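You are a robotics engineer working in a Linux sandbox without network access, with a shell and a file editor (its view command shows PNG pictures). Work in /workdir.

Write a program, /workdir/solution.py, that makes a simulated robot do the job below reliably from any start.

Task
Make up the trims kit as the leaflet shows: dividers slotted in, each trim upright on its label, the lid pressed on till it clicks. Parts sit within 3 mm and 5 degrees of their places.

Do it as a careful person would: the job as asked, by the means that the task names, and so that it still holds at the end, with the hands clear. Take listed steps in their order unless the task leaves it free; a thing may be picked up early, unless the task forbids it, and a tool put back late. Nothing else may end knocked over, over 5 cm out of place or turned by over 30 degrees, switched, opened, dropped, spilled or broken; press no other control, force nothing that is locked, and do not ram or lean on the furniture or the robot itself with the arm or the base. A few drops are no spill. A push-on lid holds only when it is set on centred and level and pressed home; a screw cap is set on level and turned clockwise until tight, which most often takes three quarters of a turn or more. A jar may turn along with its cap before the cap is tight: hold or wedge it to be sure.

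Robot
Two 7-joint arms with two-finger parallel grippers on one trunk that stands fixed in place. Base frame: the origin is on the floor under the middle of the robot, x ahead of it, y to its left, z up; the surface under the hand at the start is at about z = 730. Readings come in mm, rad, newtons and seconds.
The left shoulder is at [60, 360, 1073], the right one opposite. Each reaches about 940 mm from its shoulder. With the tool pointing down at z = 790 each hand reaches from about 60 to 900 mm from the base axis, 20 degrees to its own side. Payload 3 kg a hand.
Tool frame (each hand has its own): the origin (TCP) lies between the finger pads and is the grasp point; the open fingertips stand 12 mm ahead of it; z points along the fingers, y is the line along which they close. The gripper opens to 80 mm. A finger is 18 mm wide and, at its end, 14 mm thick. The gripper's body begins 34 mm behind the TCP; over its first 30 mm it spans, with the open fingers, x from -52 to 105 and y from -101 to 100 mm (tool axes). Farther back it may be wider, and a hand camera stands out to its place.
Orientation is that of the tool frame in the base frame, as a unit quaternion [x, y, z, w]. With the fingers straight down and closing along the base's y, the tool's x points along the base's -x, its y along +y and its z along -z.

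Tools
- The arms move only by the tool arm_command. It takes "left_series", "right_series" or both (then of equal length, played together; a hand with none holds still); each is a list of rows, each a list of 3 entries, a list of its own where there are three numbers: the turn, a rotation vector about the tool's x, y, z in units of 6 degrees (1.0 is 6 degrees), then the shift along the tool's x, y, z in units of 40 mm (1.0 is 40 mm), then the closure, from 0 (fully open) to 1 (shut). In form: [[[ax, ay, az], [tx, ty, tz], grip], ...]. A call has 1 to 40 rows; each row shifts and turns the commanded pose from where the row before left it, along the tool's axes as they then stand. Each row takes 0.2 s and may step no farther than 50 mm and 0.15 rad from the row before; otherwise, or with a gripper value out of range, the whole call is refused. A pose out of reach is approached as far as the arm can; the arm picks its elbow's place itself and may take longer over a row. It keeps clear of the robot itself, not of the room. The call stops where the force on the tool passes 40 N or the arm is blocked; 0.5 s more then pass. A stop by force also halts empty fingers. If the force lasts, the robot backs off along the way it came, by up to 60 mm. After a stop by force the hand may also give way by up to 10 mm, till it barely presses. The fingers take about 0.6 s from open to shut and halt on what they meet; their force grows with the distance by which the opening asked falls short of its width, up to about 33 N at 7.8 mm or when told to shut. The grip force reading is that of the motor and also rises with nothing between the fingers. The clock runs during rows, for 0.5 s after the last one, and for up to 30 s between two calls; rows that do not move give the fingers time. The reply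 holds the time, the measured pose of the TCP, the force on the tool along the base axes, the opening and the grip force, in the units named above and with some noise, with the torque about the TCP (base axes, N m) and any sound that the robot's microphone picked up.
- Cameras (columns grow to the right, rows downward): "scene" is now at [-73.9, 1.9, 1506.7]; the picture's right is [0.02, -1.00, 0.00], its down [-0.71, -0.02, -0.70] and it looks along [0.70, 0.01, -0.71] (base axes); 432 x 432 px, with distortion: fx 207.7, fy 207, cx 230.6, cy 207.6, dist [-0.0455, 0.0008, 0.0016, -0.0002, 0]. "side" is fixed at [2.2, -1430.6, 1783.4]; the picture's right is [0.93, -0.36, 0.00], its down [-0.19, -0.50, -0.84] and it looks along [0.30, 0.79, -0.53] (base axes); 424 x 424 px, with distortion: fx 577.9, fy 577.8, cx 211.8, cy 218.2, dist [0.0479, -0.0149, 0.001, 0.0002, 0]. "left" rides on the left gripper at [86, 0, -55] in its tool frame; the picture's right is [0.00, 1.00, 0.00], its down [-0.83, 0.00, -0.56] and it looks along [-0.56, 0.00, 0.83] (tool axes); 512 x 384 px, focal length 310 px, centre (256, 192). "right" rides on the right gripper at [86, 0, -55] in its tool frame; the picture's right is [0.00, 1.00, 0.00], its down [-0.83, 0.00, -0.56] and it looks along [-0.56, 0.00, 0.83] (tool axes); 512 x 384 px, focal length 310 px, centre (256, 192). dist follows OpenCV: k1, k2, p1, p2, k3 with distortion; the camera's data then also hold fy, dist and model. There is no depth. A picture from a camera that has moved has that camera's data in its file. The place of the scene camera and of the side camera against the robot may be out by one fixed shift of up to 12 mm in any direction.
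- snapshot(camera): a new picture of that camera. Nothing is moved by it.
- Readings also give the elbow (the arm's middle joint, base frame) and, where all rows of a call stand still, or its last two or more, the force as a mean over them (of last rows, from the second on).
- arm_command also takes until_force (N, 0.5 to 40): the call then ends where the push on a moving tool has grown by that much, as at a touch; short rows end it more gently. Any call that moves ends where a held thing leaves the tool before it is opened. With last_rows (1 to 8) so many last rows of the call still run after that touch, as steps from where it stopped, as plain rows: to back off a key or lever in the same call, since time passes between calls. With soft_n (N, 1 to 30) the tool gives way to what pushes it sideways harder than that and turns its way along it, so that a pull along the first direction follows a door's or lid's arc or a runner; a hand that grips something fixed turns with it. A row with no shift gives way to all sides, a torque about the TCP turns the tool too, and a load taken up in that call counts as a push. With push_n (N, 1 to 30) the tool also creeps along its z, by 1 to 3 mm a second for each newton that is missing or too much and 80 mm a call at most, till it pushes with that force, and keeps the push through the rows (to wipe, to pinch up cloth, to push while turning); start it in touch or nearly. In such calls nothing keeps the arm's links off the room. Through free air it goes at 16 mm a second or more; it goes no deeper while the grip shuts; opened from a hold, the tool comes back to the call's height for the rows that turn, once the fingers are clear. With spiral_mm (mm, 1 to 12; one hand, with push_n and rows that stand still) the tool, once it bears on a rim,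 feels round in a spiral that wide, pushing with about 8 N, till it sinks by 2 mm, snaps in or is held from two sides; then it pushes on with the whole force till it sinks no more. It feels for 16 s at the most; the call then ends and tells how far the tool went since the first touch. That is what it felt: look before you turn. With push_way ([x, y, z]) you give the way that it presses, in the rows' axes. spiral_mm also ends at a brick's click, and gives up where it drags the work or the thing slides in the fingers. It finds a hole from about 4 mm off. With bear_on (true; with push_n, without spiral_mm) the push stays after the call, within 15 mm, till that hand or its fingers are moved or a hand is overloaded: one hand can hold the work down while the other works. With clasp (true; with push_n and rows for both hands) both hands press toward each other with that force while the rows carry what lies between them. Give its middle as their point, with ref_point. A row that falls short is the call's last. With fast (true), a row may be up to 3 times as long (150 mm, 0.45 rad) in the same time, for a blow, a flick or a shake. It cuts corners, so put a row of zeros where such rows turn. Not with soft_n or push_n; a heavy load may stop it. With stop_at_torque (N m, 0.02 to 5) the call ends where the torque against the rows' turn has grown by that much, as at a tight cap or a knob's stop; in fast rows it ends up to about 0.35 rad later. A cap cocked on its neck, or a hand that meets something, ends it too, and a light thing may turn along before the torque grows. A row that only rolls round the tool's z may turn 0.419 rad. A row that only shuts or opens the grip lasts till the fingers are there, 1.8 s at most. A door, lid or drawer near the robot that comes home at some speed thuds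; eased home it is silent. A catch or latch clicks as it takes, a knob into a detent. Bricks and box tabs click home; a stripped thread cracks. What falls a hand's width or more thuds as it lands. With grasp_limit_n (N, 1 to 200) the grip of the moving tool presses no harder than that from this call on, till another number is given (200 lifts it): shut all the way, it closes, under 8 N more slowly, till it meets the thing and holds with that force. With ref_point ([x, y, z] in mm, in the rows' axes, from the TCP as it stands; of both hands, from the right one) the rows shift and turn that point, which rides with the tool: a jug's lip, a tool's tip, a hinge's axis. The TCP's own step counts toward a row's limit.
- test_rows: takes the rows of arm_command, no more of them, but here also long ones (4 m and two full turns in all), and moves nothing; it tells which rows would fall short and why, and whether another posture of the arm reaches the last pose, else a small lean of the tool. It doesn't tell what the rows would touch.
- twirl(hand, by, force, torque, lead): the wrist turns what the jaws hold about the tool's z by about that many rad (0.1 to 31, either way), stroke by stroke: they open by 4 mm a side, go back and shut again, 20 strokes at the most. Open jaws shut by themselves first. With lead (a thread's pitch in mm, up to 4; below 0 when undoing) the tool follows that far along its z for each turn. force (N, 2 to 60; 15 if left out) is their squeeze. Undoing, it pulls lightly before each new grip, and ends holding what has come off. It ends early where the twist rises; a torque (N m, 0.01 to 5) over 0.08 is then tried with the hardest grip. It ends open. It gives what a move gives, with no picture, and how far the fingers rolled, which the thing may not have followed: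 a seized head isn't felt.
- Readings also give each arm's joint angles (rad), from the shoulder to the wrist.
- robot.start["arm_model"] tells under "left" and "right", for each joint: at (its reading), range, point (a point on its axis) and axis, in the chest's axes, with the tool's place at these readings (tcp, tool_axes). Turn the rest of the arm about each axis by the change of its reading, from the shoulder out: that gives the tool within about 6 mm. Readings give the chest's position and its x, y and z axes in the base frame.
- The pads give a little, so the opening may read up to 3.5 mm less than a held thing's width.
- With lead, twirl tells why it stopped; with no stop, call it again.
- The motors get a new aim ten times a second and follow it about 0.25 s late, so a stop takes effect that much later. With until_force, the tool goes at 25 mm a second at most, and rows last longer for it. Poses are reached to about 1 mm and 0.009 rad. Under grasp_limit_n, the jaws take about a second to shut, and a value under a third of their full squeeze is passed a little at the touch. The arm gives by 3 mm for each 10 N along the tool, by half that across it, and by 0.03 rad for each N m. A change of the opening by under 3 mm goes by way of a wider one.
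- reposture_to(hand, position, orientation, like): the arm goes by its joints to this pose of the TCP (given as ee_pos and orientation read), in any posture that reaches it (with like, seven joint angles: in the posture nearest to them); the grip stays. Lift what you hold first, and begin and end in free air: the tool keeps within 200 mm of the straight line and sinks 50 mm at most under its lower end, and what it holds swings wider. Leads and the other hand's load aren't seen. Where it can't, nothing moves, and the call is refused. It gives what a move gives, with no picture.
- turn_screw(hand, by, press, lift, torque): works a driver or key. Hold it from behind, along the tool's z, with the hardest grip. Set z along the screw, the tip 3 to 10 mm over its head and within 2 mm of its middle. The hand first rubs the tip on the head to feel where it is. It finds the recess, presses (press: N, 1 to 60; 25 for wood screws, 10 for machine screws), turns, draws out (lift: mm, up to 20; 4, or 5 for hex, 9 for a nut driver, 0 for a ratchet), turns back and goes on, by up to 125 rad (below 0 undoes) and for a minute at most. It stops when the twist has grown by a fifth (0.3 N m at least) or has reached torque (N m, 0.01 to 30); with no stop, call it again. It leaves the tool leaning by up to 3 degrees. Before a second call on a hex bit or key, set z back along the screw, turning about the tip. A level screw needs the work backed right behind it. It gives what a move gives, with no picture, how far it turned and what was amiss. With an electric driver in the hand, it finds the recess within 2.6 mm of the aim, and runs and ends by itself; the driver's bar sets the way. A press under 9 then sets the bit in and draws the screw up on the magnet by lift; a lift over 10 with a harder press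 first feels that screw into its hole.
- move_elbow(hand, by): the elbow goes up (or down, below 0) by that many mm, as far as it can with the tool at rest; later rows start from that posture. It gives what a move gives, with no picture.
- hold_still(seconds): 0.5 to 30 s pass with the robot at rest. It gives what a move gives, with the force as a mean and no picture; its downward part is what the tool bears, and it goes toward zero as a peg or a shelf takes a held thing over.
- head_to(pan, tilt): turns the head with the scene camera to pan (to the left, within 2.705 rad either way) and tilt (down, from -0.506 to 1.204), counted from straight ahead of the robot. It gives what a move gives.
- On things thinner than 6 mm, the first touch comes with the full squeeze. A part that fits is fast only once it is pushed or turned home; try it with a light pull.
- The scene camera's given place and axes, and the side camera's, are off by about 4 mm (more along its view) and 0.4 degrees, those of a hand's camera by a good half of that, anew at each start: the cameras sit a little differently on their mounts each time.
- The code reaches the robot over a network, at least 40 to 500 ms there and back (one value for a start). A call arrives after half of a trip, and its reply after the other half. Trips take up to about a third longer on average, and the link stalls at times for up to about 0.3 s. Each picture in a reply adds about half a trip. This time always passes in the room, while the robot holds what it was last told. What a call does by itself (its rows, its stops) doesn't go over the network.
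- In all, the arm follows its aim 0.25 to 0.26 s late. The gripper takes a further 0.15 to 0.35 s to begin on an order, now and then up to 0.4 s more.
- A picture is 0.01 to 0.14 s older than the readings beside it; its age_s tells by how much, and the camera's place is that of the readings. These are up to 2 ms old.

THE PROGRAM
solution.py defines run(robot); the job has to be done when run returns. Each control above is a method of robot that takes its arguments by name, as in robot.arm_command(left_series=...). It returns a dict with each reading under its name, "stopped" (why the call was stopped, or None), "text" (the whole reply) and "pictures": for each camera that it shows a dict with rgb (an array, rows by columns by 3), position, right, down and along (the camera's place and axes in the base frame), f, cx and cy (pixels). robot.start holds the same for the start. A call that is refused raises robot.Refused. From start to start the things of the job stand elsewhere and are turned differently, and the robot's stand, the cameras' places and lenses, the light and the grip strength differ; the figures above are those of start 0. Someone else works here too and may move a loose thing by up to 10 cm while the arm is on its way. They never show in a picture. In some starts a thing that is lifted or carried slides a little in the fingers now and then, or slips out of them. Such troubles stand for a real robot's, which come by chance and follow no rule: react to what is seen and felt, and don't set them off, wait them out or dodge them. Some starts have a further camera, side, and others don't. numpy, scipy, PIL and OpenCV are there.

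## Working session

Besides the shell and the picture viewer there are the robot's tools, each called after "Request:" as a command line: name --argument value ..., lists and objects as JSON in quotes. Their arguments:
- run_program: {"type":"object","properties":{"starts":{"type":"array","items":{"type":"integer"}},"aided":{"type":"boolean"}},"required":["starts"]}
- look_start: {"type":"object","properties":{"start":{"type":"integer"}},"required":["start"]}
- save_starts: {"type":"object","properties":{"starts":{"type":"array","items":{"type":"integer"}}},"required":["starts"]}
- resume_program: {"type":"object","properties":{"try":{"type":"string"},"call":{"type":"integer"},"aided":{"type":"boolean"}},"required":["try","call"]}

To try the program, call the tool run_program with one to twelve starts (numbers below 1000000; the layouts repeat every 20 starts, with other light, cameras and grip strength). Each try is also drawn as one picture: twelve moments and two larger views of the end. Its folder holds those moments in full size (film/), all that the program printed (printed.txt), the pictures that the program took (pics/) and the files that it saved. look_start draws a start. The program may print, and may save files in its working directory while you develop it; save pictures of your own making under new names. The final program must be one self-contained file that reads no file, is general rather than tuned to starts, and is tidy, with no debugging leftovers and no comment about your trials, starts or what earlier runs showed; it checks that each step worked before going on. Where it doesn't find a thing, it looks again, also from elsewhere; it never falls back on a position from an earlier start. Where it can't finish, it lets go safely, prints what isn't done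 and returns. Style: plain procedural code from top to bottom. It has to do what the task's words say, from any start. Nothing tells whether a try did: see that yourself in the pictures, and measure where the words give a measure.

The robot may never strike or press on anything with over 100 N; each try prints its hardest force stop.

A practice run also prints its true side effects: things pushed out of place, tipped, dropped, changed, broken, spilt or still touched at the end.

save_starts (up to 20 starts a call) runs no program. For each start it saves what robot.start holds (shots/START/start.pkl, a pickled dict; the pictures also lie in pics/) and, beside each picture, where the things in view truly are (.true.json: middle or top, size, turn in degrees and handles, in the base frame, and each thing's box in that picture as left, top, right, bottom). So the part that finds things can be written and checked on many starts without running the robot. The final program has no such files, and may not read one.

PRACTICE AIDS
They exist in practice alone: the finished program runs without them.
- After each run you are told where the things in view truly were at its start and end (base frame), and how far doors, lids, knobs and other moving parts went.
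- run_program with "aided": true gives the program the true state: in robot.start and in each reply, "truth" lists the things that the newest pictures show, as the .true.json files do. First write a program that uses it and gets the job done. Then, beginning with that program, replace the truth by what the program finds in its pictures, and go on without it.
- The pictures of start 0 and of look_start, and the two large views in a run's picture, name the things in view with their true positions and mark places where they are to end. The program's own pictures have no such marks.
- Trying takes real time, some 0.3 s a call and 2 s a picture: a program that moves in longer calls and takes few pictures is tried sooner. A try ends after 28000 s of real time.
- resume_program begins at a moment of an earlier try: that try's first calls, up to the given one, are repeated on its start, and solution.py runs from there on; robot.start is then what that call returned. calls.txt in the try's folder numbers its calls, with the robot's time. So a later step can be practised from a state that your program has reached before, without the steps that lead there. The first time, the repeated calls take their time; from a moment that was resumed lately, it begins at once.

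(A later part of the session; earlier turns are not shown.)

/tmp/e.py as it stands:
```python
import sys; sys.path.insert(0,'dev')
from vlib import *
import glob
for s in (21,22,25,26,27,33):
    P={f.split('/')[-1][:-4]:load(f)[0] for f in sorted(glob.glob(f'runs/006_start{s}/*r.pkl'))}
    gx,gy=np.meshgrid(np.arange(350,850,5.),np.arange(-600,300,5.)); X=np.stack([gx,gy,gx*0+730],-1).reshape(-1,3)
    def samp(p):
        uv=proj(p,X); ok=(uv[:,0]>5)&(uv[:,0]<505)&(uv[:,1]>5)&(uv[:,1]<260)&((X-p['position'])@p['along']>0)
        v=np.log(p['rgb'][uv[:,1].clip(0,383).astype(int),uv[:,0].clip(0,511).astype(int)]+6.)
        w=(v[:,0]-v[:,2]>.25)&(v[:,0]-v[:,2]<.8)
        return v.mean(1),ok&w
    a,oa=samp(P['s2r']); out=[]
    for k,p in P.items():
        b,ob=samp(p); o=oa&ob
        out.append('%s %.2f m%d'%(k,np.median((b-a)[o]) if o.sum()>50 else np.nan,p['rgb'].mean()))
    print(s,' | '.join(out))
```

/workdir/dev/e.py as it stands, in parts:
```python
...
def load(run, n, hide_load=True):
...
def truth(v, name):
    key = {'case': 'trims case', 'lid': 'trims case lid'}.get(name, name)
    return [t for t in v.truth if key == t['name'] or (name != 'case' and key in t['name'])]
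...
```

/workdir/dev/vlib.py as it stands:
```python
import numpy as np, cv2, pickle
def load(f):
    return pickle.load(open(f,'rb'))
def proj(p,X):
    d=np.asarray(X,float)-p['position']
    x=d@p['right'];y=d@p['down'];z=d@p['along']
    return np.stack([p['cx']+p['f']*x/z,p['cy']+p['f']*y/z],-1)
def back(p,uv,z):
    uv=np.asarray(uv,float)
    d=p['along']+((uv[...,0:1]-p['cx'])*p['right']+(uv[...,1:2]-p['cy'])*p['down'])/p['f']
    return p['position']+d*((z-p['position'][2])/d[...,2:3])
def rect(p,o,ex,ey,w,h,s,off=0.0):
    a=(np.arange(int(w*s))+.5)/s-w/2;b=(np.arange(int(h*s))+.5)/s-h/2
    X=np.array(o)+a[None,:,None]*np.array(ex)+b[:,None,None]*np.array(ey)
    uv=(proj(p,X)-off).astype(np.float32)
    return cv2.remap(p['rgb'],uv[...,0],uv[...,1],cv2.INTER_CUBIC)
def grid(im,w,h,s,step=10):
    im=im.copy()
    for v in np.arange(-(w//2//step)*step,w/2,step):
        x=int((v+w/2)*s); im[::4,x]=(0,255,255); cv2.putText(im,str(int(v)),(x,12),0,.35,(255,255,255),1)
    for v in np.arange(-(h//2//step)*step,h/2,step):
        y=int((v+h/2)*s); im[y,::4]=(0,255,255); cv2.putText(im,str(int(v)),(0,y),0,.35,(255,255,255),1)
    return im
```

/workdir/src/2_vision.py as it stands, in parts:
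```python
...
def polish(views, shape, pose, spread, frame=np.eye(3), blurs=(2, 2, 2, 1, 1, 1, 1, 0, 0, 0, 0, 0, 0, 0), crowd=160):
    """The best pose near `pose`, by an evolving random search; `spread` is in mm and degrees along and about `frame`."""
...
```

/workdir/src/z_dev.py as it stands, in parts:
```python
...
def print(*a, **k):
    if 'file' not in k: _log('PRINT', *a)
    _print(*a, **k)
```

View /workdir/v/m1.png

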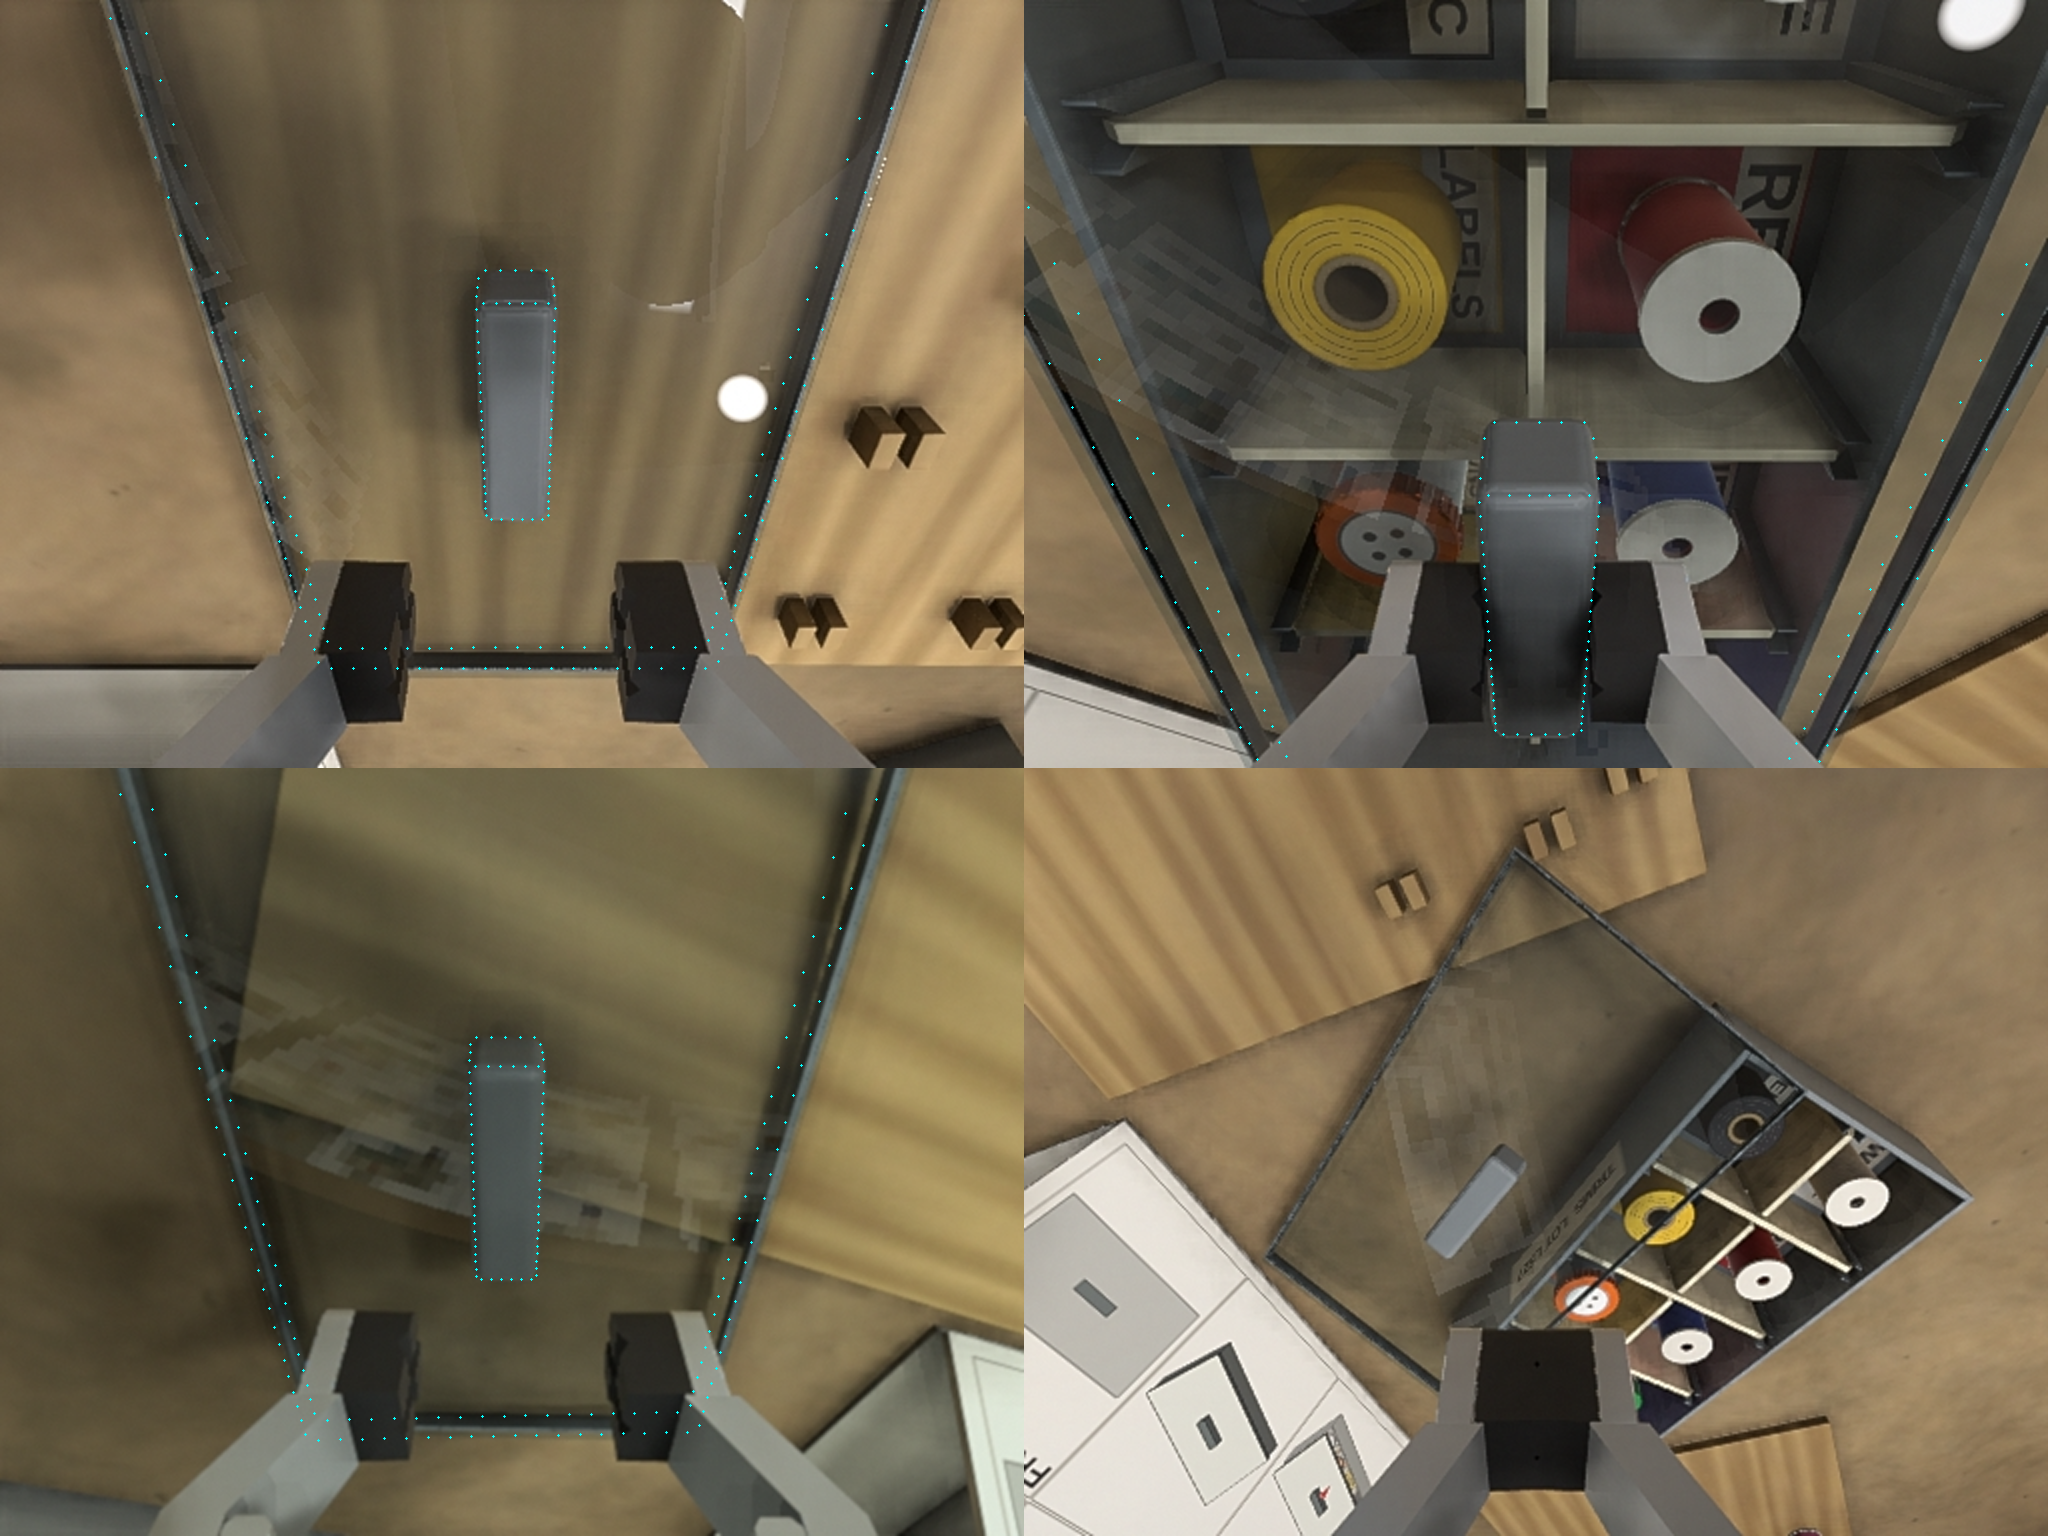

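```bash
cd /workdir; cat > /tmp/a.py <<'EOF'
import sys; sys.path.insert(0,'/workdir/dev')
from e import *
L={'012_start0':[60],'012_start1':[59],'012_start2':[75,76],'012_start5':[67],'012_start6':[70],'012_start7':[64],'012_start8':[71],'012_start9':[55],'014_start11':[56],'014_start13':[59,60,61,62,63,64,72],'014_start14':[61,62,63,64,66,67],'014_start15':[58],'014_start3':[80],'014_start4':[61]}
E=[]
for run,ns in L.items():
  for n in ns:
    job,v=load(run,n,False); t=job.lid; tr=truth(v,'lid')
    if not tr: continue
    tr=tr[0]; p,R=v.tool; ld=job.load; P=p+R@ld.p; RR=R@ld.R; true=np.array(tr['centre'],float)
    P0=np.r_[P[:2],true[2]]
    fits=[polish([v],t.shape,(P0,RR),(lo,0.3,0,0,0,0),RR,(3,2,2,2,1,1,1,1,0,0,0),crowd=64) for lo in (1.5,4)]
    f=max(fits,key=lambda f:f.merit); e=RR.T@(f.p-true); E.append(e)
    print(run,n,'tilt',tr['tilt'],'prior',RR.T@(P-true),'fit',e,'e%.2f'%f.edges)
print(np.mean(E,0),np.std(E,0))
EOF
python3 /tmp/a.py
```

```text
012_start0 60 tilt 1 prior [ 0.9 -0.5 -1.2] fit [-0.8 -0.9 -0. ] e0.34
012_start1 59 tilt 0 prior [ 0.1 -0.2 -0.1] fit [0.2 0.1 0. ] e0.26
012_start2 75 tilt 5 prior [-1.8 -0.5  1.2] fit [-1.6 -0.1 -0. ] e0.25
012_start2 76 tilt 2 prior [-1.9  0.3  1.3] fit [-3.2  1.7 -0. ] e0.29
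012_start5 67 tilt 3 prior [ 0.7  0.3 -0.4] fit [ 1.3 -0.1  0. ] e0.12
012_start6 70 tilt 0 prior [-1.5 -0.3  0. ] fit [-1.1 -1.1 -0. ] e0.31
012_start7 64 tilt 0 prior [0.3 0.1 0.4] fit [ 0.1  0.8 -0. ] e0.32
012_start8 71 tilt 0 prior [ 0.8 -0.   0.2] fit [ 0.  -0.6  0. ] e0.28
012_start9 55 tilt 2 prior [2.1 0.1 0.5] fit [ 0.6 -1.6  0. ] e0.39
014_start11 56 tilt 0 prior [ 0.4  0.3 -0.6] fit [-0.2  0.6 -0. ] e0.29
014_start13 59 tilt 2 prior [-1.9 -0.3  2.4] fit [ 1.9 -0.2 -0. ] e0.25
014_start13 60 tilt 2 prior [-4.  -0.3  6. ] fit [-1.3 -1.3 -0. ] e0.24
014_start13 61 tilt 0 prior [-4.3 -0.   3.1] fit [ 0.7 -0.4  0.1] e0.24
014_start13 62 tilt 0 prior [-5.2 -0.7  2.5] fit [-0.9 -0.7  0.1] e0.31
014_start13 63 tilt 0 prior [-5.2 -0.6  3.2] fit [ 0.1 -0.9  0. ] e0.20
014_start13 64 tilt 0 prior [-4.7 -0.7  3.8] fit [ 1.  -0.5  0.1] e0.23
014_start13 72 tilt 1 prior [-0.5 -0.6  1. ] fit [ 0.3 -0.5 -0. ] e0.20
014_start14 61 tilt 0 prior [-0.2 -0.4  4.2] fit [-0.5 -0.3 -0. ] e0.34
014_start14 62 tilt 1 prior [-1.8 -0.1  2.2] fit [ 0.4  0.2 -0. ] e0.31
014_start14 63 tilt 1 prior [-2.2  0.   2.5] fit [-0.9  0.3 -0. ] e0.28
014_start14 64 tilt 1 prior [-1.6  0.3  2.4] fit [ 0.2  0.6 -0. ] e0.29
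014_start14 66 tilt 1 prior [-1.7 -0.3  6.1] fit [-1.4 -0.1  0. ] e0.35
014_start14 67 tilt 1 prior [-2.  -0.2  2.6] fit [ 0.6  0.1 -0. ] e0.30
014_start15 58 tilt 1 prior [ 0.9 -0.1 -0. ] fit [ 0.5 -0.1 -0. ] e0.30
014_start3 80 tilt 1 prior [-0.7 -0.6  0.3] fit [-1.  -0.8  0. ] e0.35
014_start4 61 tilt 0 prior [ 1.   0.1 -0.2] fit [ 0.5  0.1 -0. ] e0.40
[-0.2 -0.2  0. ] [1.1 0.7 0. ]
```

```bash
cd /workdir && wc -l src/*.py && cat build.sh && cat src/1_motion.py
```

```text
  161 src/1_motion.py
  156 src/2_vision.py
  234 src/3_models.py
  245 src/4_room.py
  162 src/5_handling.py
  356 src/6_job.py
   81 src/z_dev.py
 1395 total
#!/bin/sh
cd /workdir
if [ "$1" = final ]; then cat src/[1-9]_*.py > solution.py; else cat src/[1-9]_*.py src/z_dev.py > solution.py; fi
python3 -m py_compile solution.py && wc -l solution.py
"""Make up the trims kit: slot the dividers in, stand each trim on its label and press the lid on."""
from contextlib import suppress
from types import SimpleNamespace

import cv2
import numpy as np
from scipy.optimize import least_squares
from scipy.spatial.transform import Rotation

cv2.setNumThreads(1)

# Lengths are in mm. A pose is a place and a 3 x 3 rotation, in the base frame unless said otherwise.
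X, Y, Z = np.eye(3)
CHANCE = np.random.default_rng(0)
TABLE = 730.0
HANDS = ("left", "right")
SIDE = {"left": 1, "right": -1}
TIP = 12.5
DOWN = np.diag([-1.0, 1.0, -1.0])
PARKED = {hand: np.array([420.0, 520.0 * SIDE[hand], 970.0]) for hand in HANDS}
PARKED_JOINTS = [-0.42, -0.3, 0.0, 2.6, 0.0, 0.85, -0.42]
CAMERA_PLACE = np.array([86.0, 0.0, -55.0])
CAMERA_AXES = np.array([[0, 1, 0], [-0.8262, 0, -0.5634], [-0.5634, 0, 0.8262]])


class Mishap(Exception):
    """A step went wrong; it may be tried again."""


# ---------------------------------------------------------------- moving the arms

def rotation(vector):
    return Rotation.from_rotvec(vector).as_matrix()


def rotvec(R):
    return Rotation.from_matrix(R).as_rotvec()


def turned(axis, degrees):
    return rotation(np.multiply.outer(np.radians(degrees), axis))


def degrees_between(R, other):
    return np.degrees(np.arccos(np.clip(((R * other).sum(axis=(-2, -1)) - 1) / 2, -1, 1)))


def attitude(yaw, lean=(0.0, 0.0)):
    """The tool pointing down, turned about the vertical and then leant about a level axis; in radians."""
    return rotation([lean[0], lean[1], 0]) @ rotation(yaw * Z) @ DOWN


def yaw_and_lean(R):
    up = -R[..., 2]
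    lean = np.cross(Z, up) / np.sinc(np.arccos(up[..., 2:].clip(-1, 1)) / np.pi)
    flat = rotation(-lean) @ R @ DOWN
    return np.arctan2(flat[..., 1, 0], flat[..., 0, 0]), lean[..., :2]


def shoulder(hand):
    return np.array([60.0, 360.0 * SIDE[hand], 1073.0])


def easy_yaw(hand, p):
    """The yaw that leaves the wrist in the middle of its travel."""
    out = p - shoulder(hand)
    return np.arctan2(out[..., 1], out[..., 0]) - SIDE[hand] * np.pi / 4


def twist(hand, p, R):
    return (yaw_and_lean(R)[0] - easy_yaw(hand, p) + np.pi) % (2 * np.pi) - np.pi


def within_reach(hand, p, R, spare=0.0):
    back = shoulder(hand) - p + 207 * R[..., 2]
    along = (back * R[..., 2]).sum(axis=-1)
    stretch = np.hypot(np.sqrt((back ** 2).sum(axis=-1) - along ** 2) - 88, along)
    return (stretch < 706 - spare) & (stretch > 240) & (np.abs(twist(hand, p, R)) < np.radians(146))


def tool(job, hand):
    return np.array(job.reply[hand + "_ee_pos"], float), Rotation.from_quat(job.reply[hand + "_orientation"]).as_matrix()


def gap_of(job, hand):
    return job.reply[hand + "_finger_gap"]


def line(hand, start, goal, step=35.0, turn=0.135):
    """Poses along a straight line, easing in and out, that turn the wrist the way that it has room to go."""
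    (yaw0, lean0), (yaw1, lean1) = ((easy_yaw(hand, p) + twist(hand, p, R), yaw_and_lean(R)[1]) for p, R in (start, goal))
    shift = goal[0] - start[0]
    count = int(max(np.linalg.norm(shift) / step, np.hypot(yaw1 - yaw0, 1.1 * np.linalg.norm(lean1 - lean0)) / turn)) + 1
    shares = np.r_[0.4, np.ones(count), 0.5, 0.15] if count > 2 else np.ones(count)
    return [(start[0] + s * shift, attitude(yaw0 + s * (yaw1 - yaw0), lean0 + s * (lean1 - lean0)))
            for s in np.cumsum(shares) / shares.sum()]


def rows_for(job, hand, poses):
    return [[(np.degrees(rotvec(R0.T @ R1)) / 6).tolist(), (R0.T @ (p1 - p0) / 40).tolist(), job.grip[hand]]
            for (p0, R0), (p1, R1) in zip([tool(job, hand)] + poses, poses)]


def play(job, paths, **options):
    """Run each hand along its poses. False if a touch that was asked for ended the move."""
    series = {hand: rows_for(job, hand, poses) for hand, poses in paths.items()}
    count = max(len(rows) for rows in series.values())
    for hand, rows in series.items():
        rows += [[[0, 0, 0], [0, 0, 0], job.grip[hand]]] * (count - len(rows))
    for first in range(0, count, 40):
        job.reply = job.robot.arm_command(**{hand + "_series": rows[first:first + 40] for hand, rows in series.items()}, **options)
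        check_load(job)
        if job.reply["stopped"] and "until_force" in options:
            return False
        if job.reply["stopped"]:
            raise Mishap(job.reply["stopped"])
    return True


def check_load(job):
    """Notice when the fingers have lost what they held; it is then looked for below the hand."""
    load = job.load
    if load and gap_of(job, load.hand) < 0.5 * load.thing.width:
        job.load = None
        load.thing.p = np.r_[tool(job, load.hand)[0][:2], TABLE + load.thing.half[2]]
        load.thing.lost = True
        raise Mishap(f"the {load.thing.name} slipped out of the fingers")


def glide(job, hand, p, R, step=25.0, **options):
    return play(job, {hand: line(hand, tool(job, hand), (p, R), step)}, **options)


def shift(job, hand, by, step=20.0, **options):
    p, R = tool(job, hand)
    return glide(job, hand, p + by, R, step, **options)


def steer(job, hand, p, R, **options):
    """Go to a near pose and take out what the arm is then still off by."""
    for _ in range(4):
        here = tool(job, hand)
        if np.linalg.norm(p - here[0]) < 0.45 and degrees_between(R, here[1]) < 0.25:
            break
        if not glide(job, hand, p, R, 5.0 if options else 15.0, **options):
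            return False
    return True


def set_gap(job, hand, gap):
    grip = float(np.clip(1 - gap / 80, 0, 1))
    if grip != job.grip[hand]:
        job.grip[hand] = grip
        play(job, {hand: [tool(job, hand)]})


def arm_can(job, hand, poses):
    """Ask the robot whether the hand can go through these poses from where it is."""
    take_turn(job, hand)
    path = [step for a, b in zip([tool(job, hand)] + poses, poses) for step in line(hand, a, b, 400.0, 1.2)]
    return "fall short" not in job.robot.test_rows(**{hand + "_series": rows_for(job, hand, path)})["text"]
```

```bash
cd /workdir && cat src/2_vision.py src/3_models.py
```

```text
# ---------------------------------------------------------------- matching models to pictures

# Tones in log units: brightness against the picture, how far that may stray, red over green, blue over yellow.
TONES = {
    "wood": (0.0, 0.8, 0.14, -0.31), "board": (0.1, 0.8, 0.17, -0.43), "cream": (0.5, 0.5, 0.05, -0.2),
    "white": (0.5, 0.55, 0.015, -0.05), "grey": (0.1, 0.7, 0.005, -0.01), "case": (-0.1, 0.8, -0.05, 0.1),
    "black": (-0.75, 0.5, 0.005, -0.01), "green": (-0.2, 0.7, -0.75, -0.15), "blue": (-0.2, 0.7, -0.17, 0.78),
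    "red": (-0.2, 0.7, 1.1, -0.42), "pink": (0.2, 0.7, 0.58, -0.05), "purple": (-0.1, 0.7, 0.33, 0.46),
    "orange": (0.0, 0.7, 0.64, -0.86), "yellow": (0.1, 0.8, 0.18, -1.14),
}
# An upright face is darker than a level one and takes colour from the table.
SIDE_SHADE = np.float32([-0.58, 0.045, -0.1])


def edge(start, end, faces=(Z, Z), pitch=6.0):
    """Marks along a straight edge: place, direction and the normals of the two faces that meet there."""
    start, end = np.array(start, float), np.array(end, float)
    length = np.linalg.norm(end - start)
    count = max(2, round(length / pitch))
    return [(start + (i + 0.5) / count * (end - start), (end - start) / length, *faces) for i in range(count)]


def outline(x0, x1, y0, y1, z, top=Z, pitch=6.0):
    """The four edges of a level rectangle, seen from the side of `top` or from outside."""
    return (edge((x0, y0, z), (x1, y0, z), (top, -Y), pitch) + edge((x0, y1, z), (x1, y1, z), (top, Y), pitch)
            + edge((x0, y0, z), (x0, y1, z), (top, -X), pitch) + edge((x1, y0, z), (x1, y1, z), (top, X), pitch))


def spokes(count, start=0.0, end=360.0):
    angles = np.radians(start + (np.arange(count) + 0.5) / count * (end - start))
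    return np.c_[np.cos(angles), np.sin(angles), 0 * angles]


def ring(radius, z, top, count=24, side=True):
    return [(radius * d + z * Z, np.cross(Z, d), top, d if side else top) for d in spokes(count)]


def model(edges, spots, turned=False, most=(200, 48)):
    """Edge marks, and spots of (place, normal, tone); a turned part always shows the camera its +x side.

    It comes with a sketch of itself that has fewer marks, for quick rough matching, and that with a rougher one."""
    place, way, face_a, face_b = (np.array(column, np.float32) for column in zip(*edges))
    tones = np.array([TONES[spot[2]] for spot in spots], np.float32)
    spot_place, spot_face = (np.array([spot[i] for spot in spots], np.float32) for i in (0, 1))
    points, faces = np.r_[place, spot_place, place + way], (np.r_[face_a, spot_face], np.r_[face_b, spot_face])
    keenness = np.r_[np.full(len(place), 20), np.full(len(spots), 2.5)].astype(np.float32)[:, None]
    planes = [keenness * np.c_[face, -(face * points[:len(face)]).sum(axis=1)] for face in faces]
    sketch = most and model(thinned(edges, most[0]), thinned(spots, most[0] // 3), turned, most[1:])
    return SimpleNamespace(count=len(place), points=points, tones=tones, turned=turned, faces=faces, planes=planes, sketch=sketch)


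def thinned(marks, count):
    return [marks[i] for i in np.argsort(np.arange(len(marks)) * 0.618034 % 1)[:count]]


def tones_of(rgb):
    r, g, b = cv2.split(np.log(cv2.GaussianBlur(rgb.astype(np.float32), (0, 0), 0.8) + 6))
    return np.dstack([(r + g + b) / 3, r - g, b - (r + g) / 2])


def edge_field(rgb):
    """At each pixel, how clearly an edge runs there, as a vector at twice the angle of the edge's normal."""
    smooth = cv2.GaussianBlur(rgb.astype(np.float32), (0, 0), 0.7)
    smooth /= cv2.GaussianBlur(smooth.mean(axis=2), (0, 0), 7)[..., None] + 25
    gx, gy = (cv2.Scharr(smooth, cv2.CV_32F, *order) / 32 for order in ((1, 0), (0, 1)))
    mix = np.array([[0.58, 0.58, 0.58], [1.4, -1.4, 0.0], [-0.8, -0.8, 1.6]], np.float32)
    gx, gy = cv2.transform(gx, mix), cv2.transform(gy, mix)
    energy = cv2.GaussianBlur((gx * gx + gy * gy).sum(axis=2), (0, 0), 2.2) + 0.022 ** 2
    return np.dstack([(gx * gx - gy * gy).sum(axis=2), (2 * gx * gy).sum(axis=2)]) / (2 * energy[..., None])


def pixels(view, points):
    local = (points - view.eye) @ view.axes.T
    return view.centre + view.focal * local[..., :2] / np.maximum(local[..., 2:], 1.0)


def develop(view, wood, blockers):
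    """Add the maps that matching needs; `blockers` are the corner sets of convex things that hide the scene."""
    rgb = view.rgb
    clear = np.ones(rgb.shape[:2], np.float32)
    for corners in blockers:
        cv2.fillConvexPoly(clear, cv2.convexHull(pixels(view, corners).clip(-9999, 9999).astype(np.int32)), 0)
    tones = tones_of(rgb)
    tones -= np.float32([np.percentile(tones[..., 0], 60), *(wood - TONES["wood"][2:])])
    field = edge_field(rgb) * clear[..., None]
    view.tones = np.dstack([tones, clear])
    layers = [np.dstack([cv2.GaussianBlur(field, (0, 0), blur) * np.hypot(1, blur), clear]) for blur in (0.4, 1.3, 2.8, 5.5)]
    view.edges = [(4096 * layer).astype(np.int16) for layer in layers]
    return view


def likeness(seen, tones):
    """From 0 to 1; a tone may vary more in how full it is than in its hue."""
    light, stray, a, b = np.moveaxis(np.asarray(tones, np.float32), -1, 0)
    full = np.hypot(a, b)
    paler = ((seen[..., 1] * a + seen[..., 2] * b) / full - full) / (0.09 + 0.25 * full)
    hue = (seen[..., 2] * a - seen[..., 1] * b) / (full * (0.06 + 0.12 * full))
    dimness = 1 + 1.5 * np.maximum(0, -light - 0.3)
    return 1 / (1 + 0.5 * (((seen[..., 0] - light) / stray) ** 2 + (paler ** 2 + hue ** 2) / dimness ** 2)) ** 2


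def match(views, shape, places, turns, blur):
    """For each of many poses: how well the model's edges and its tones agree with the views, and how much is seen."""
    sums = np.zeros((4, len(places)))
    n, marks = shape.count, len(shape.faces[0])
    for view in views:
        frames = turns
        eye = np.einsum("kij,ki->kj", frames, view.eye - places)
        if shape.turned:
            frames = frames @ rotation(np.outer(np.arctan2(eye[:, 1], eye[:, 0]), Z))
            eye = np.c_[np.hypot(eye[:, 0], eye[:, 1]), 0 * eye[:, 2], eye[:, 2]]
        eye = (np.c_[eye, np.ones(len(eye))] / np.linalg.norm(eye, axis=1)[:, None]).astype(np.float32)
        facing = np.maximum(*(eye @ plane.T for plane in shape.planes)).clip(0, 1)
        local = ((view.axes @ frames).astype(np.float32).reshape(-1, 3) @ shape.points.T).reshape(len(places), 3, -1)
        local += ((places - view.eye) @ view.axes.T).astype(np.float32)[..., None]
        scale = np.float32(view.focal) / np.maximum(local[:, 2], 1)
        u, v = (local[:, i] * scale + np.float32(view.centre[i]) for i in (0, 1))
        du, dv = u[:, marks:] - u[:, :n], v[:, marks:] - v[:, :n]
        seen = cv2.remap(view.edges[blur], u[:, :n].copy(), v[:, :n].copy(), cv2.INTER_LINEAR)
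        along = (seen[..., 0] * (dv * dv - du * du) - seen[..., 1] * (2 * du * dv)) / (du * du + dv * dv + 1e-9)
        sums[0] += (along * facing[:, :n]).sum(axis=1) / 4096
        sums[1] += (seen[..., 2] * facing[:, :n]).sum(axis=1) / 4096
        seen = cv2.remap(view.tones, u[:, n:marks].copy(), v[:, n:marks].copy(), cv2.INTER_LINEAR)
        weight = seen[..., 3] * facing[:, n:]
        upright = 1 - (frames[:, 2] @ shape.faces[0][n:].T).clip(0, 1).astype(np.float32)
        sums[2] += (likeness(seen[..., :3] - upright[..., None] * SIDE_SHADE, shape.tones) * weight).sum(axis=1)
        sums[3] += weight.sum(axis=1)
    return sums[0] / (sums[1] + 0.06 * n), sums[2] / (sums[3] + 0.1 * (marks - n)), sums[1] / n


def merit(edges, tones):
    return edges + 0.6 * tones


def polish(views, shape, pose, spread, frame=np.eye(3), blurs=(2, 2, 2, 1, 1, 1, 1, 0, 0, 0, 0, 0, 0, 0), crowd=160):
    """The best pose near `pose`, by an evolving random search; `spread` is in mm and degrees along and about `frame`."""
    free = np.flatnonzero(spread)
    basis = np.diag(np.r_[spread[:3], np.radians(spread[3:])])[free] @ np.kron(np.eye(2), frame.T)
    mean, shape_of_search = np.zeros(len(free)), np.eye(len(free))
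    rank = np.log(crowd // 8 + 0.5) - np.log(np.arange(1, crowd // 8 + 1))
    rank /= rank.sum()
    in_sight = match(views, shape, pose[0][None], pose[1][None], 0)[2][0]
    for blur in blurs:
        steps = CHANCE.multivariate_normal(0 * mean, shape_of_search, crowd)
        moves = (mean + steps) @ basis
        edges, tones, share = match(views, shape.sketch if blur else shape, pose[0] + moves[:, :3], rotation(moves[:, 3:]) @ pose[1], blur)
        worth = merit(edges, tones) * np.minimum(1, share / (0.9 * in_sight + 1e-6)) - 0.002 * ((mean + steps) ** 2).sum(axis=1)
        best = steps[np.argsort(-worth)[:len(rank)]]
        mean = mean + rank @ best
        shape_of_search = 0.25 * shape_of_search + 0.75 * (best.T * rank) @ best
    move = mean @ basis
    p, R = pose[0] + move[:3], rotation(move[3:]) @ pose[1]
    edges, tones, share = (float(value[0]) for value in match(views, shape, p[None], R[None], blurs[-1]))
    return SimpleNamespace(p=p, R=R, edges=edges, tones=tones, share=share, merit=merit(edges, tones), quality=edges * tones)


# ---------------------------------------------------------------- the things of the job

BOARD = TABLE + 8
CASE_FLOOR, DIVIDER_TOP, RIM = TABLE + 6, TABLE + 46, TABLE + 52
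CELL_X, CELL_Y = (-91.7, -30.5, 30.5, 91.7), 33.8
SLOTS = (-61.0, 0.0, 61.0)
# In the leaflet's order: the trim, its make, its colour, and the column and row of its label.
KIT = [("needle tube", "tube", "green", 3, 1), ("blue spool", "spool", "blue", 2, 1),
       ("red spool", "spool", "red", 1, 1), ("white spool", "spool", "white", 0, 1),
       ("press stud tin", "tin", "grey", 3, -1), ("orange button pot", "pot", "orange", 2, -1),
       ("size label roll", "roll", "yellow", 1, -1), ("elastic roll", "roll", "black", 0, -1)]
SPARES = [("pink spool", "spool", "pink"), ("purple button pot", "pot", "purple")]
# Radius, height, height of the cap, radii of the foot, the body and the top face, and circles drawn on that face.
MAKES = {"spool": (14, 38, 2.1, 14, 13.3, 14.1, (3.2,)), "tube": (12, 39, 9.4, 10.3, 11.2, 11.8, ()),
         "pot": (17, 36, 6.2, 14.7, 16.2, 17, (11,)), "roll": (17, 30, 0, 17, 17, 17, (5.8, 8)),
         "tin": (17, 28, 8.9, 16.1, 16.7, 15.9, ())}


def new_thing(name, half, shape, rests, **more):
    """`rests` lists how it can lie: the tilt about its y axis in degrees and the height of its middle."""
    facts = dict(p=None, R=None, supports=(TABLE, BOARD), yaw_range=180.0, seeds=6000, two_ended=False,
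                 lost=False, home=False)
    return SimpleNamespace(name=name, half=np.array(half, float), shape=shape, rests=rests, **{**facts, **more})


def trim_thing(name, make, colour, cell):
    radius, height, cap, foot, body, face, circles = MAKES[make]
    top = height / 2
    two_ended = make in ("spool", "roll")
    side_tone = {"tube": "white", "pot": "grey", "tin": None}.get(make, colour)
    edges, spots = [], []
    for d in spokes(2, -160, 160):
        edges += edge(body * d - (top - 2) * Z, body * d + (top - cap - 1) * Z, (X, X), 3)
    for end in (1, -1):
        full = end > 0 or two_ended
        edges += ring(face if full else foot, end * top, end * Z, 28)
        edges += [mark for circle in circles if full for mark in ring(circle, end * top, end * Z, 10, False)]
        tone = "white" if make == "spool" else colour if full else "grey"
        spots += [((max(circles, default=0) + face) / 2 * d + end * top * Z, end * Z, tone)
                  for d in spokes(10 if full and make != "spool" else 2)]
        if make == "spool":
            marks = 4 if colour == "white" else 16
            edges += [(radius * d + end * (top - cap) * Z, np.cross(Z, d), end * Z, end * Z) for d in spokes(marks, -65, 65)]
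            edges += [(12.8 * d + end * (top - cap) * Z, np.cross(Z, d), -end * Z, -end * Z) for d in spokes(marks, -60, 60)]
    if make == "tin":
        edges += ring(radius, top - 1, Z, 28)
    if make in ("tube", "pot"):
        edges += [(radius * d + (top - cap) * Z, np.cross(Z, d), d, d) for d in spokes(10, -80, 80)]
        spots += [(radius * d + (top - cap / 2) * Z, d, colour) for d in spokes(6, -60, 60)]
    if side_tone:
        spots += [(body * d + z * Z, d, side_tone) for d in spokes(3, -50, 50)
                  for z in np.linspace(7 - top, top - cap - 7, 4 if two_ended else 2)]
    rests = [(0, top), (90, radius)]
    in_cell = model([mark for mark in edges if mark[0][2] > top - 12], [spot for spot in spots if spot[0][2] > top - 12], True)
    hull = np.concatenate([(radius + 2) * spokes(12) + end * (top + 2) * Z for end in (1, -1)])
    return new_thing(name, (radius, radius, top), model(edges, spots, True), rests, seeds=2500, two_ended=two_ended,
                     colour=colour, cell=cell, in_cell=in_cell, width=2 * radius, opaque=[hull])


def case_shape(slots):
    """The case as it looks with dividers in these slots."""
    edges = outline(-125, 125, -69, 69, 26) + outline(-122.1, 122.1, -66.1, 66.1, 26)
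    edges += outline(-125, 125, -69, 69, -26, -Z, 12)
    spots = [(mark[0], Z, "case") for mark in outline(-123.5, 123.5, -67.5, 67.5, 26, pitch=25)]
    for _, _, colour, column, row in KIT:
        x, y = (column - 1.5) * 61.05, row * 33.85
        edges += outline(x - 24.9, x + 24.9, y - 25.65, y + 25.65, -19.6, pitch=16 if slots else 8)
        spots += [((x + a, y + b, -19.6), Z, colour) for a in (-15, 15) for b in (-17, 0)]
    for x, yaw in slots:
        along, across = (118 * X, Y) if yaw == 0 else (62 * Y, X)
        ends = [np.array([x, 0, 20]) + side * along for side in (1, -1)]
        edges += [mark for side in (1.6, -1.6) for mark in edge(ends[0] + side * across, ends[1] + side * across, pitch=9)]
        spots += [(mark[0], Z, "cream") for mark in edge(*ends, pitch=20)]
    return model(edges, spots)


def divider_thing(name, half_length, notches, slot):
    edges = [mark for y in (1.45, -1.45) for mark in edge((4 - half_length, y, 20), (half_length - 4, y, 20))]
    for side in (1, -1):
        edges += edge((4 - half_length, side * 1.5, -19.6), (half_length - 4, side * 1.5, -19.6), (side * Y, side * Y), 12)
        for x, z, face, pitch in ((half_length - 3.2, 20, Z, 0.3), (half_length, 17, side * X, 0.5), (half_length, -17, side * X, 0.5)):
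            edges += edge((side * x, -1.1, z), (side * x, 1.1, z), (face, face), pitch)
        edges += [mark for y in (1, -1) for mark in
                  edge((side * half_length, y * 1.5, -14), (side * half_length, y * 1.5, 16), (y * Y, y * Y), 4)]
        edges += [mark for x in notches for mark in edge((x + side * 4.1, -1.1, 20), (x + side * 4.1, 1.1, 20), pitch=0.4)]
    spots = [(mark[0], Z, "cream") for mark in edge((3 - half_length, 0, 20), (half_length - 3, 0, 20), pitch=8)]
    return new_thing(name, (half_length, 1.5, 20), model(edges, spots), [(0, 20)], supports=(BOARD,), seeds=12000,
                     slot=slot, width=3, opaque=[block(-half_length - 2, min(half_length, 60), -3, 3, -21, 21)])


def lid_thing():
    edges = outline(-127.5, 127.5, -71.5, 71.5, -7.2, pitch=8) + outline(-127.5, 127.5, -71.5, 71.5, -14, -Z, 8)
    edges += [(p, way, -out, -out) for p, way, _, out in outline(-125.5, 125.5, -69.5, 69.5, -14, pitch=8)]
    edges += outline(-29.4, 29.4, -7.55, 7.55, 13, pitch=2.5) + outline(-30, 30, -8, 8, -1, -Z, 3)
    edges += [mark for x in (1, -1) for y in (1, -1) for mark in edge((x * 29.5, y * 7.6, 0), (x * 29.5, y * 7.6, 12), (x * X, y * Y), 4)]
    spots = [((x, y, 14), Z, "case") for x in np.linspace(-26, 26, 7) for y in (-4, 4)]
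    return new_thing("lid", (127.5, 71.5, 14), model(edges, spots), [(0, 14)], seeds=4000, width=16,
                     opaque=[block(-32, 32, -9, 9, -3, 15)])


def board_thing():
    spots = [((x, y, 4), Z, "board") for x in (-130, -45, 45, 130) for y in (-120, -40, 40, 120)]
    shape = model(outline(-145, 145, -135, 135, 4, pitch=8), spots)
    return new_thing("board", (145, 135, 4), shape, [(0, 4)], supports=(TABLE,), yaw_range=6.0, seeds=10000)


def leaflet_thing():
    corners = [(-40, -210, 150), (-40, -210, -150), (-40, 210, -150), (-40, 210, 150)]
    edges = [mark for a, b in zip(corners, corners[1:]) for mark in edge(a, b, (-X, -X), 8)]
    spots = [((-40, y, z), -X, "white") for y in np.linspace(-200, 200, 12) for z in (-142, -120, -60, 0)]
    return new_thing("leaflet", (40, 210, 150), model(edges, spots), [(28, 114)], supports=(TABLE,), yaw_range=6.0)


def distance_to(thing, points):
    """How far the points lie outside the thing, in mm; below zero inside it."""
    local = np.abs((points - thing.p) @ thing.R)
    if thing.shape.turned:
        beyond = np.stack([np.hypot(local[..., 0], local[..., 1]), local[..., 2]], axis=-1) - thing.half[1:]
    else:
        beyond = local - thing.half
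    return np.linalg.norm(beyond.clip(0), axis=-1) + beyond.max(axis=-1).clip(None, 0)


def showing(views, thing, p):
    """The views whose frame the thing at p reaches into."""
    return [view for view in views if (np.abs(pixels(view, p) - view.centre)
            < view.centre + view.focal * thing.half.max() / np.linalg.norm(p - view.eye)).all()]


def tilt_of(R):
    return np.degrees(np.arccos(np.clip(R[2, 2], -1, 1)))


def rest_on(views, thing, fit, tilt, height):
    """The fit again, with the thing held to that tilt and its middle to that height."""
    heading = fit.R[:, 2] if tilt else fit.R[:, 0]
    R = rotation(Z * np.arctan2(heading[1], heading[0])) @ rotation(Y * np.radians(tilt))
    ray = fit.p - min((view.eye for view in views), key=lambda eye: np.linalg.norm(fit.p - eye))
    turn = 0 if thing.shape.turned and tilt != 90 else 40 / thing.half.max()
    return polish(views, thing.shape, (fit.p + ray * (height - fit.p[2]) / ray[2], R), (1, 1, 0, 0, 0, turn),
                  blurs=(1, 1, 1, 0, 0, 0, 0, 0), crowd=80)


def refit(views, thing, pose, loose=3.0):
    """Fits of the thing near the given pose; those in which it rests flat count for more."""
    turn = min(8.0, 35 * loose / thing.half.max())
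    if len(thing.supports) == 1:
        return [polish(views, thing.shape, pose, (loose, loose, 0, 0, 0, turn), crowd=120)]
    tip = turn if thing.shape.turned else 1.5
    fit = polish(views, thing.shape, pose, (loose, loose, loose, tip, tip, 0 if thing.shape.turned else turn), pose[1],
                 blurs=(2,) * 4 + (1,) * 5 + (0,) * 9)
    if fit.R[2, 2] < (0 if thing.two_ended else -0.7):
        fit.R = fit.R @ rotation(np.pi * X)
    askew = min(abs(tilt_of(fit.R) - tilt) for tilt, _ in thing.rests)
    fit.quality *= 0.75 if thing.shape.turned and askew < 11 else 0.88
    return [fit] + [rest_on(views, thing, fit, tilt, support + height) for tilt, height in thing.rests for support in thing.supports
                    if abs(tilt_of(fit.R) - tilt) < 35 and abs(support + height - fit.p[2]) < 14]


def guesses(view, thing, others):
    """Poses that put some spot of the thing onto a pixel of its tone."""
    shape, tones = thing.shape, view.tones[1::2, 1::2].reshape(-1, 4)
    rows, columns = np.mgrid[1:view.tones.shape[0]:2, 1:view.tones.shape[1]:2].reshape(2, -1)
    spots = CHANCE.integers(len(shape.tones), size=len(tones))
    lit = tones[:, :3] - shape.turned * CHANCE.random((len(tones), 1), np.float32) * SIDE_SHADE
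    fitting = likeness(lit, shape.tones[spots]) * tones[:, 3] > np.maximum(0.35, likeness(tones, TONES["wood"]))
    rays = np.c_[(np.c_[columns, rows][fitting] - view.centre) / view.focal, np.ones(fitting.sum())] @ view.axes
    ground = view.eye + rays * (TABLE + 22 - view.eye[2]) / np.minimum(rays[:, 2:], -1e-3)
    wanted = (ground[:, 0] > 250) & (np.hypot(ground[:, 0], ground[:, 1]) < 1150)
    for other in others:
        wanted[wanted] = distance_to(other, ground[wanted]) > (14 if other.half[2] > 22 else 2)
    if wanted.sum() < 4:
        return np.zeros((0, 3)), np.zeros((0, 3, 3))
    pick = CHANCE.choice(np.flatnonzero(wanted), min(thing.seeds, thing.seeds * wanted.sum() // 150))
    rests = thing.rests + ([thing.rests[0], (22, thing.rests[0][1])] if shape.turned else [])
    tilts, heights = np.array(rests, float)[CHANCE.integers(len(rests), size=len(pick))].T
    yaws = CHANCE.uniform(-thing.yaw_range, thing.yaw_range, len(pick))
    turns = Rotation.from_euler("yz", np.c_[tilts, yaws], degrees=True).as_matrix()
    arms = turns @ shape.points[shape.count + spots[fitting][pick], :, None]
    levels = CHANCE.choice(thing.supports, len(pick)) + heights + arms[:, 2, 0]
    return view.eye + rays[pick] * ((levels - view.eye[2]) / rays[pick, 2])[:, None] - arms[..., 0], turns


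def apart(thing, pose, other_pose):
    """Whether two poses of a thing are too far from each other to be the same find."""
    return (np.abs((other_pose[0] - pose[0]) @ pose[1]) > 0.7 * thing.half + 6).any()


def wood_share(views, p, radius):
    """How much of a circle round p looks like bare wood, in the view that shows most of it so."""
    circle = np.r_[p[:2], TABLE + 4] + radius * spokes(24)
    shares = [0.0]
    for view in views:
        u, v = pixels(view, circle).astype(np.float32).T[:, None]
        seen = cv2.remap(view.tones, u.copy(), v.copy(), cv2.INTER_LINEAR)[0]
        shares.append(((likeness(seen, TONES["wood"]) > 0.3) * seen[:, 3]).sum() / max(seen[:, 3].sum(), 12))
    return max(shares)


def plausible(views, thing, p, others):
    """Whether the thing can be at p: on the table, and not within another thing."""
    return (TABLE < p[2] < TABLE + max(height for _, height in thing.rests) + 22
            and all(distance_to(other, p) > 6 for other in others)
            and (not thing.shape.turned or wood_share(views, p, 45) > 0.25))


def search(views, thing, others, leads=10):
    """Where the thing may be in these views, away from the other things."""
    found = []
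    for view in views:
        places, turns = guesses(view, thing, others)
        for shape, keep in ((thing.shape.sketch.sketch, 300), (thing.shape, 100)) if len(places) else ():
            edges, tones, share = match([view], shape, places, turns, 2 + (thing.half[1] > 60))
            worth = (edges + 0.1) * tones * np.minimum(1, share / 0.25)
            best = np.argsort(-worth)[:keep]
            worth, places, turns = worth[best], places[best], turns[best]
        found += zip(worth, places, turns) if len(places) else []
    starts = []
    for _, p, R in sorted(found, key=lambda lead: -lead[0]):
        if (len(starts) < leads and sum(not apart(thing, start, (p, R)) for start in starts) < 4
                and plausible(views, thing, p, others)):
            starts.append((p, R))
    turn = min(15.0, 200 / thing.half.max())
    spread = (4, 4, 3, turn, turn, 0) if thing.shape.turned else (6, 6, 0, 0, 0, turn)
    rough = [polish(showing(views, thing, p), thing.shape, (p, R), spread, R if thing.shape.turned else np.eye(3),
                    blurs=(3, 3, 2, 2, 2, 1, 1, 1), crowd=64) for p, R in starts]
    chosen = []
    for lead in sorted(rough, key=lambda one: -one.quality):
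        if len(chosen) < max(2, leads // 5) and all(apart(thing, pose, (lead.p, lead.R)) for pose in chosen):
            chosen.append((lead.p, lead.R))
    fits = [fit for pose in chosen for fit in refit(showing(views, thing, pose[0]) or views, thing, pose, 2.0)]
    return [fit for fit in fits if plausible(views, thing, fit.p, others)]
```

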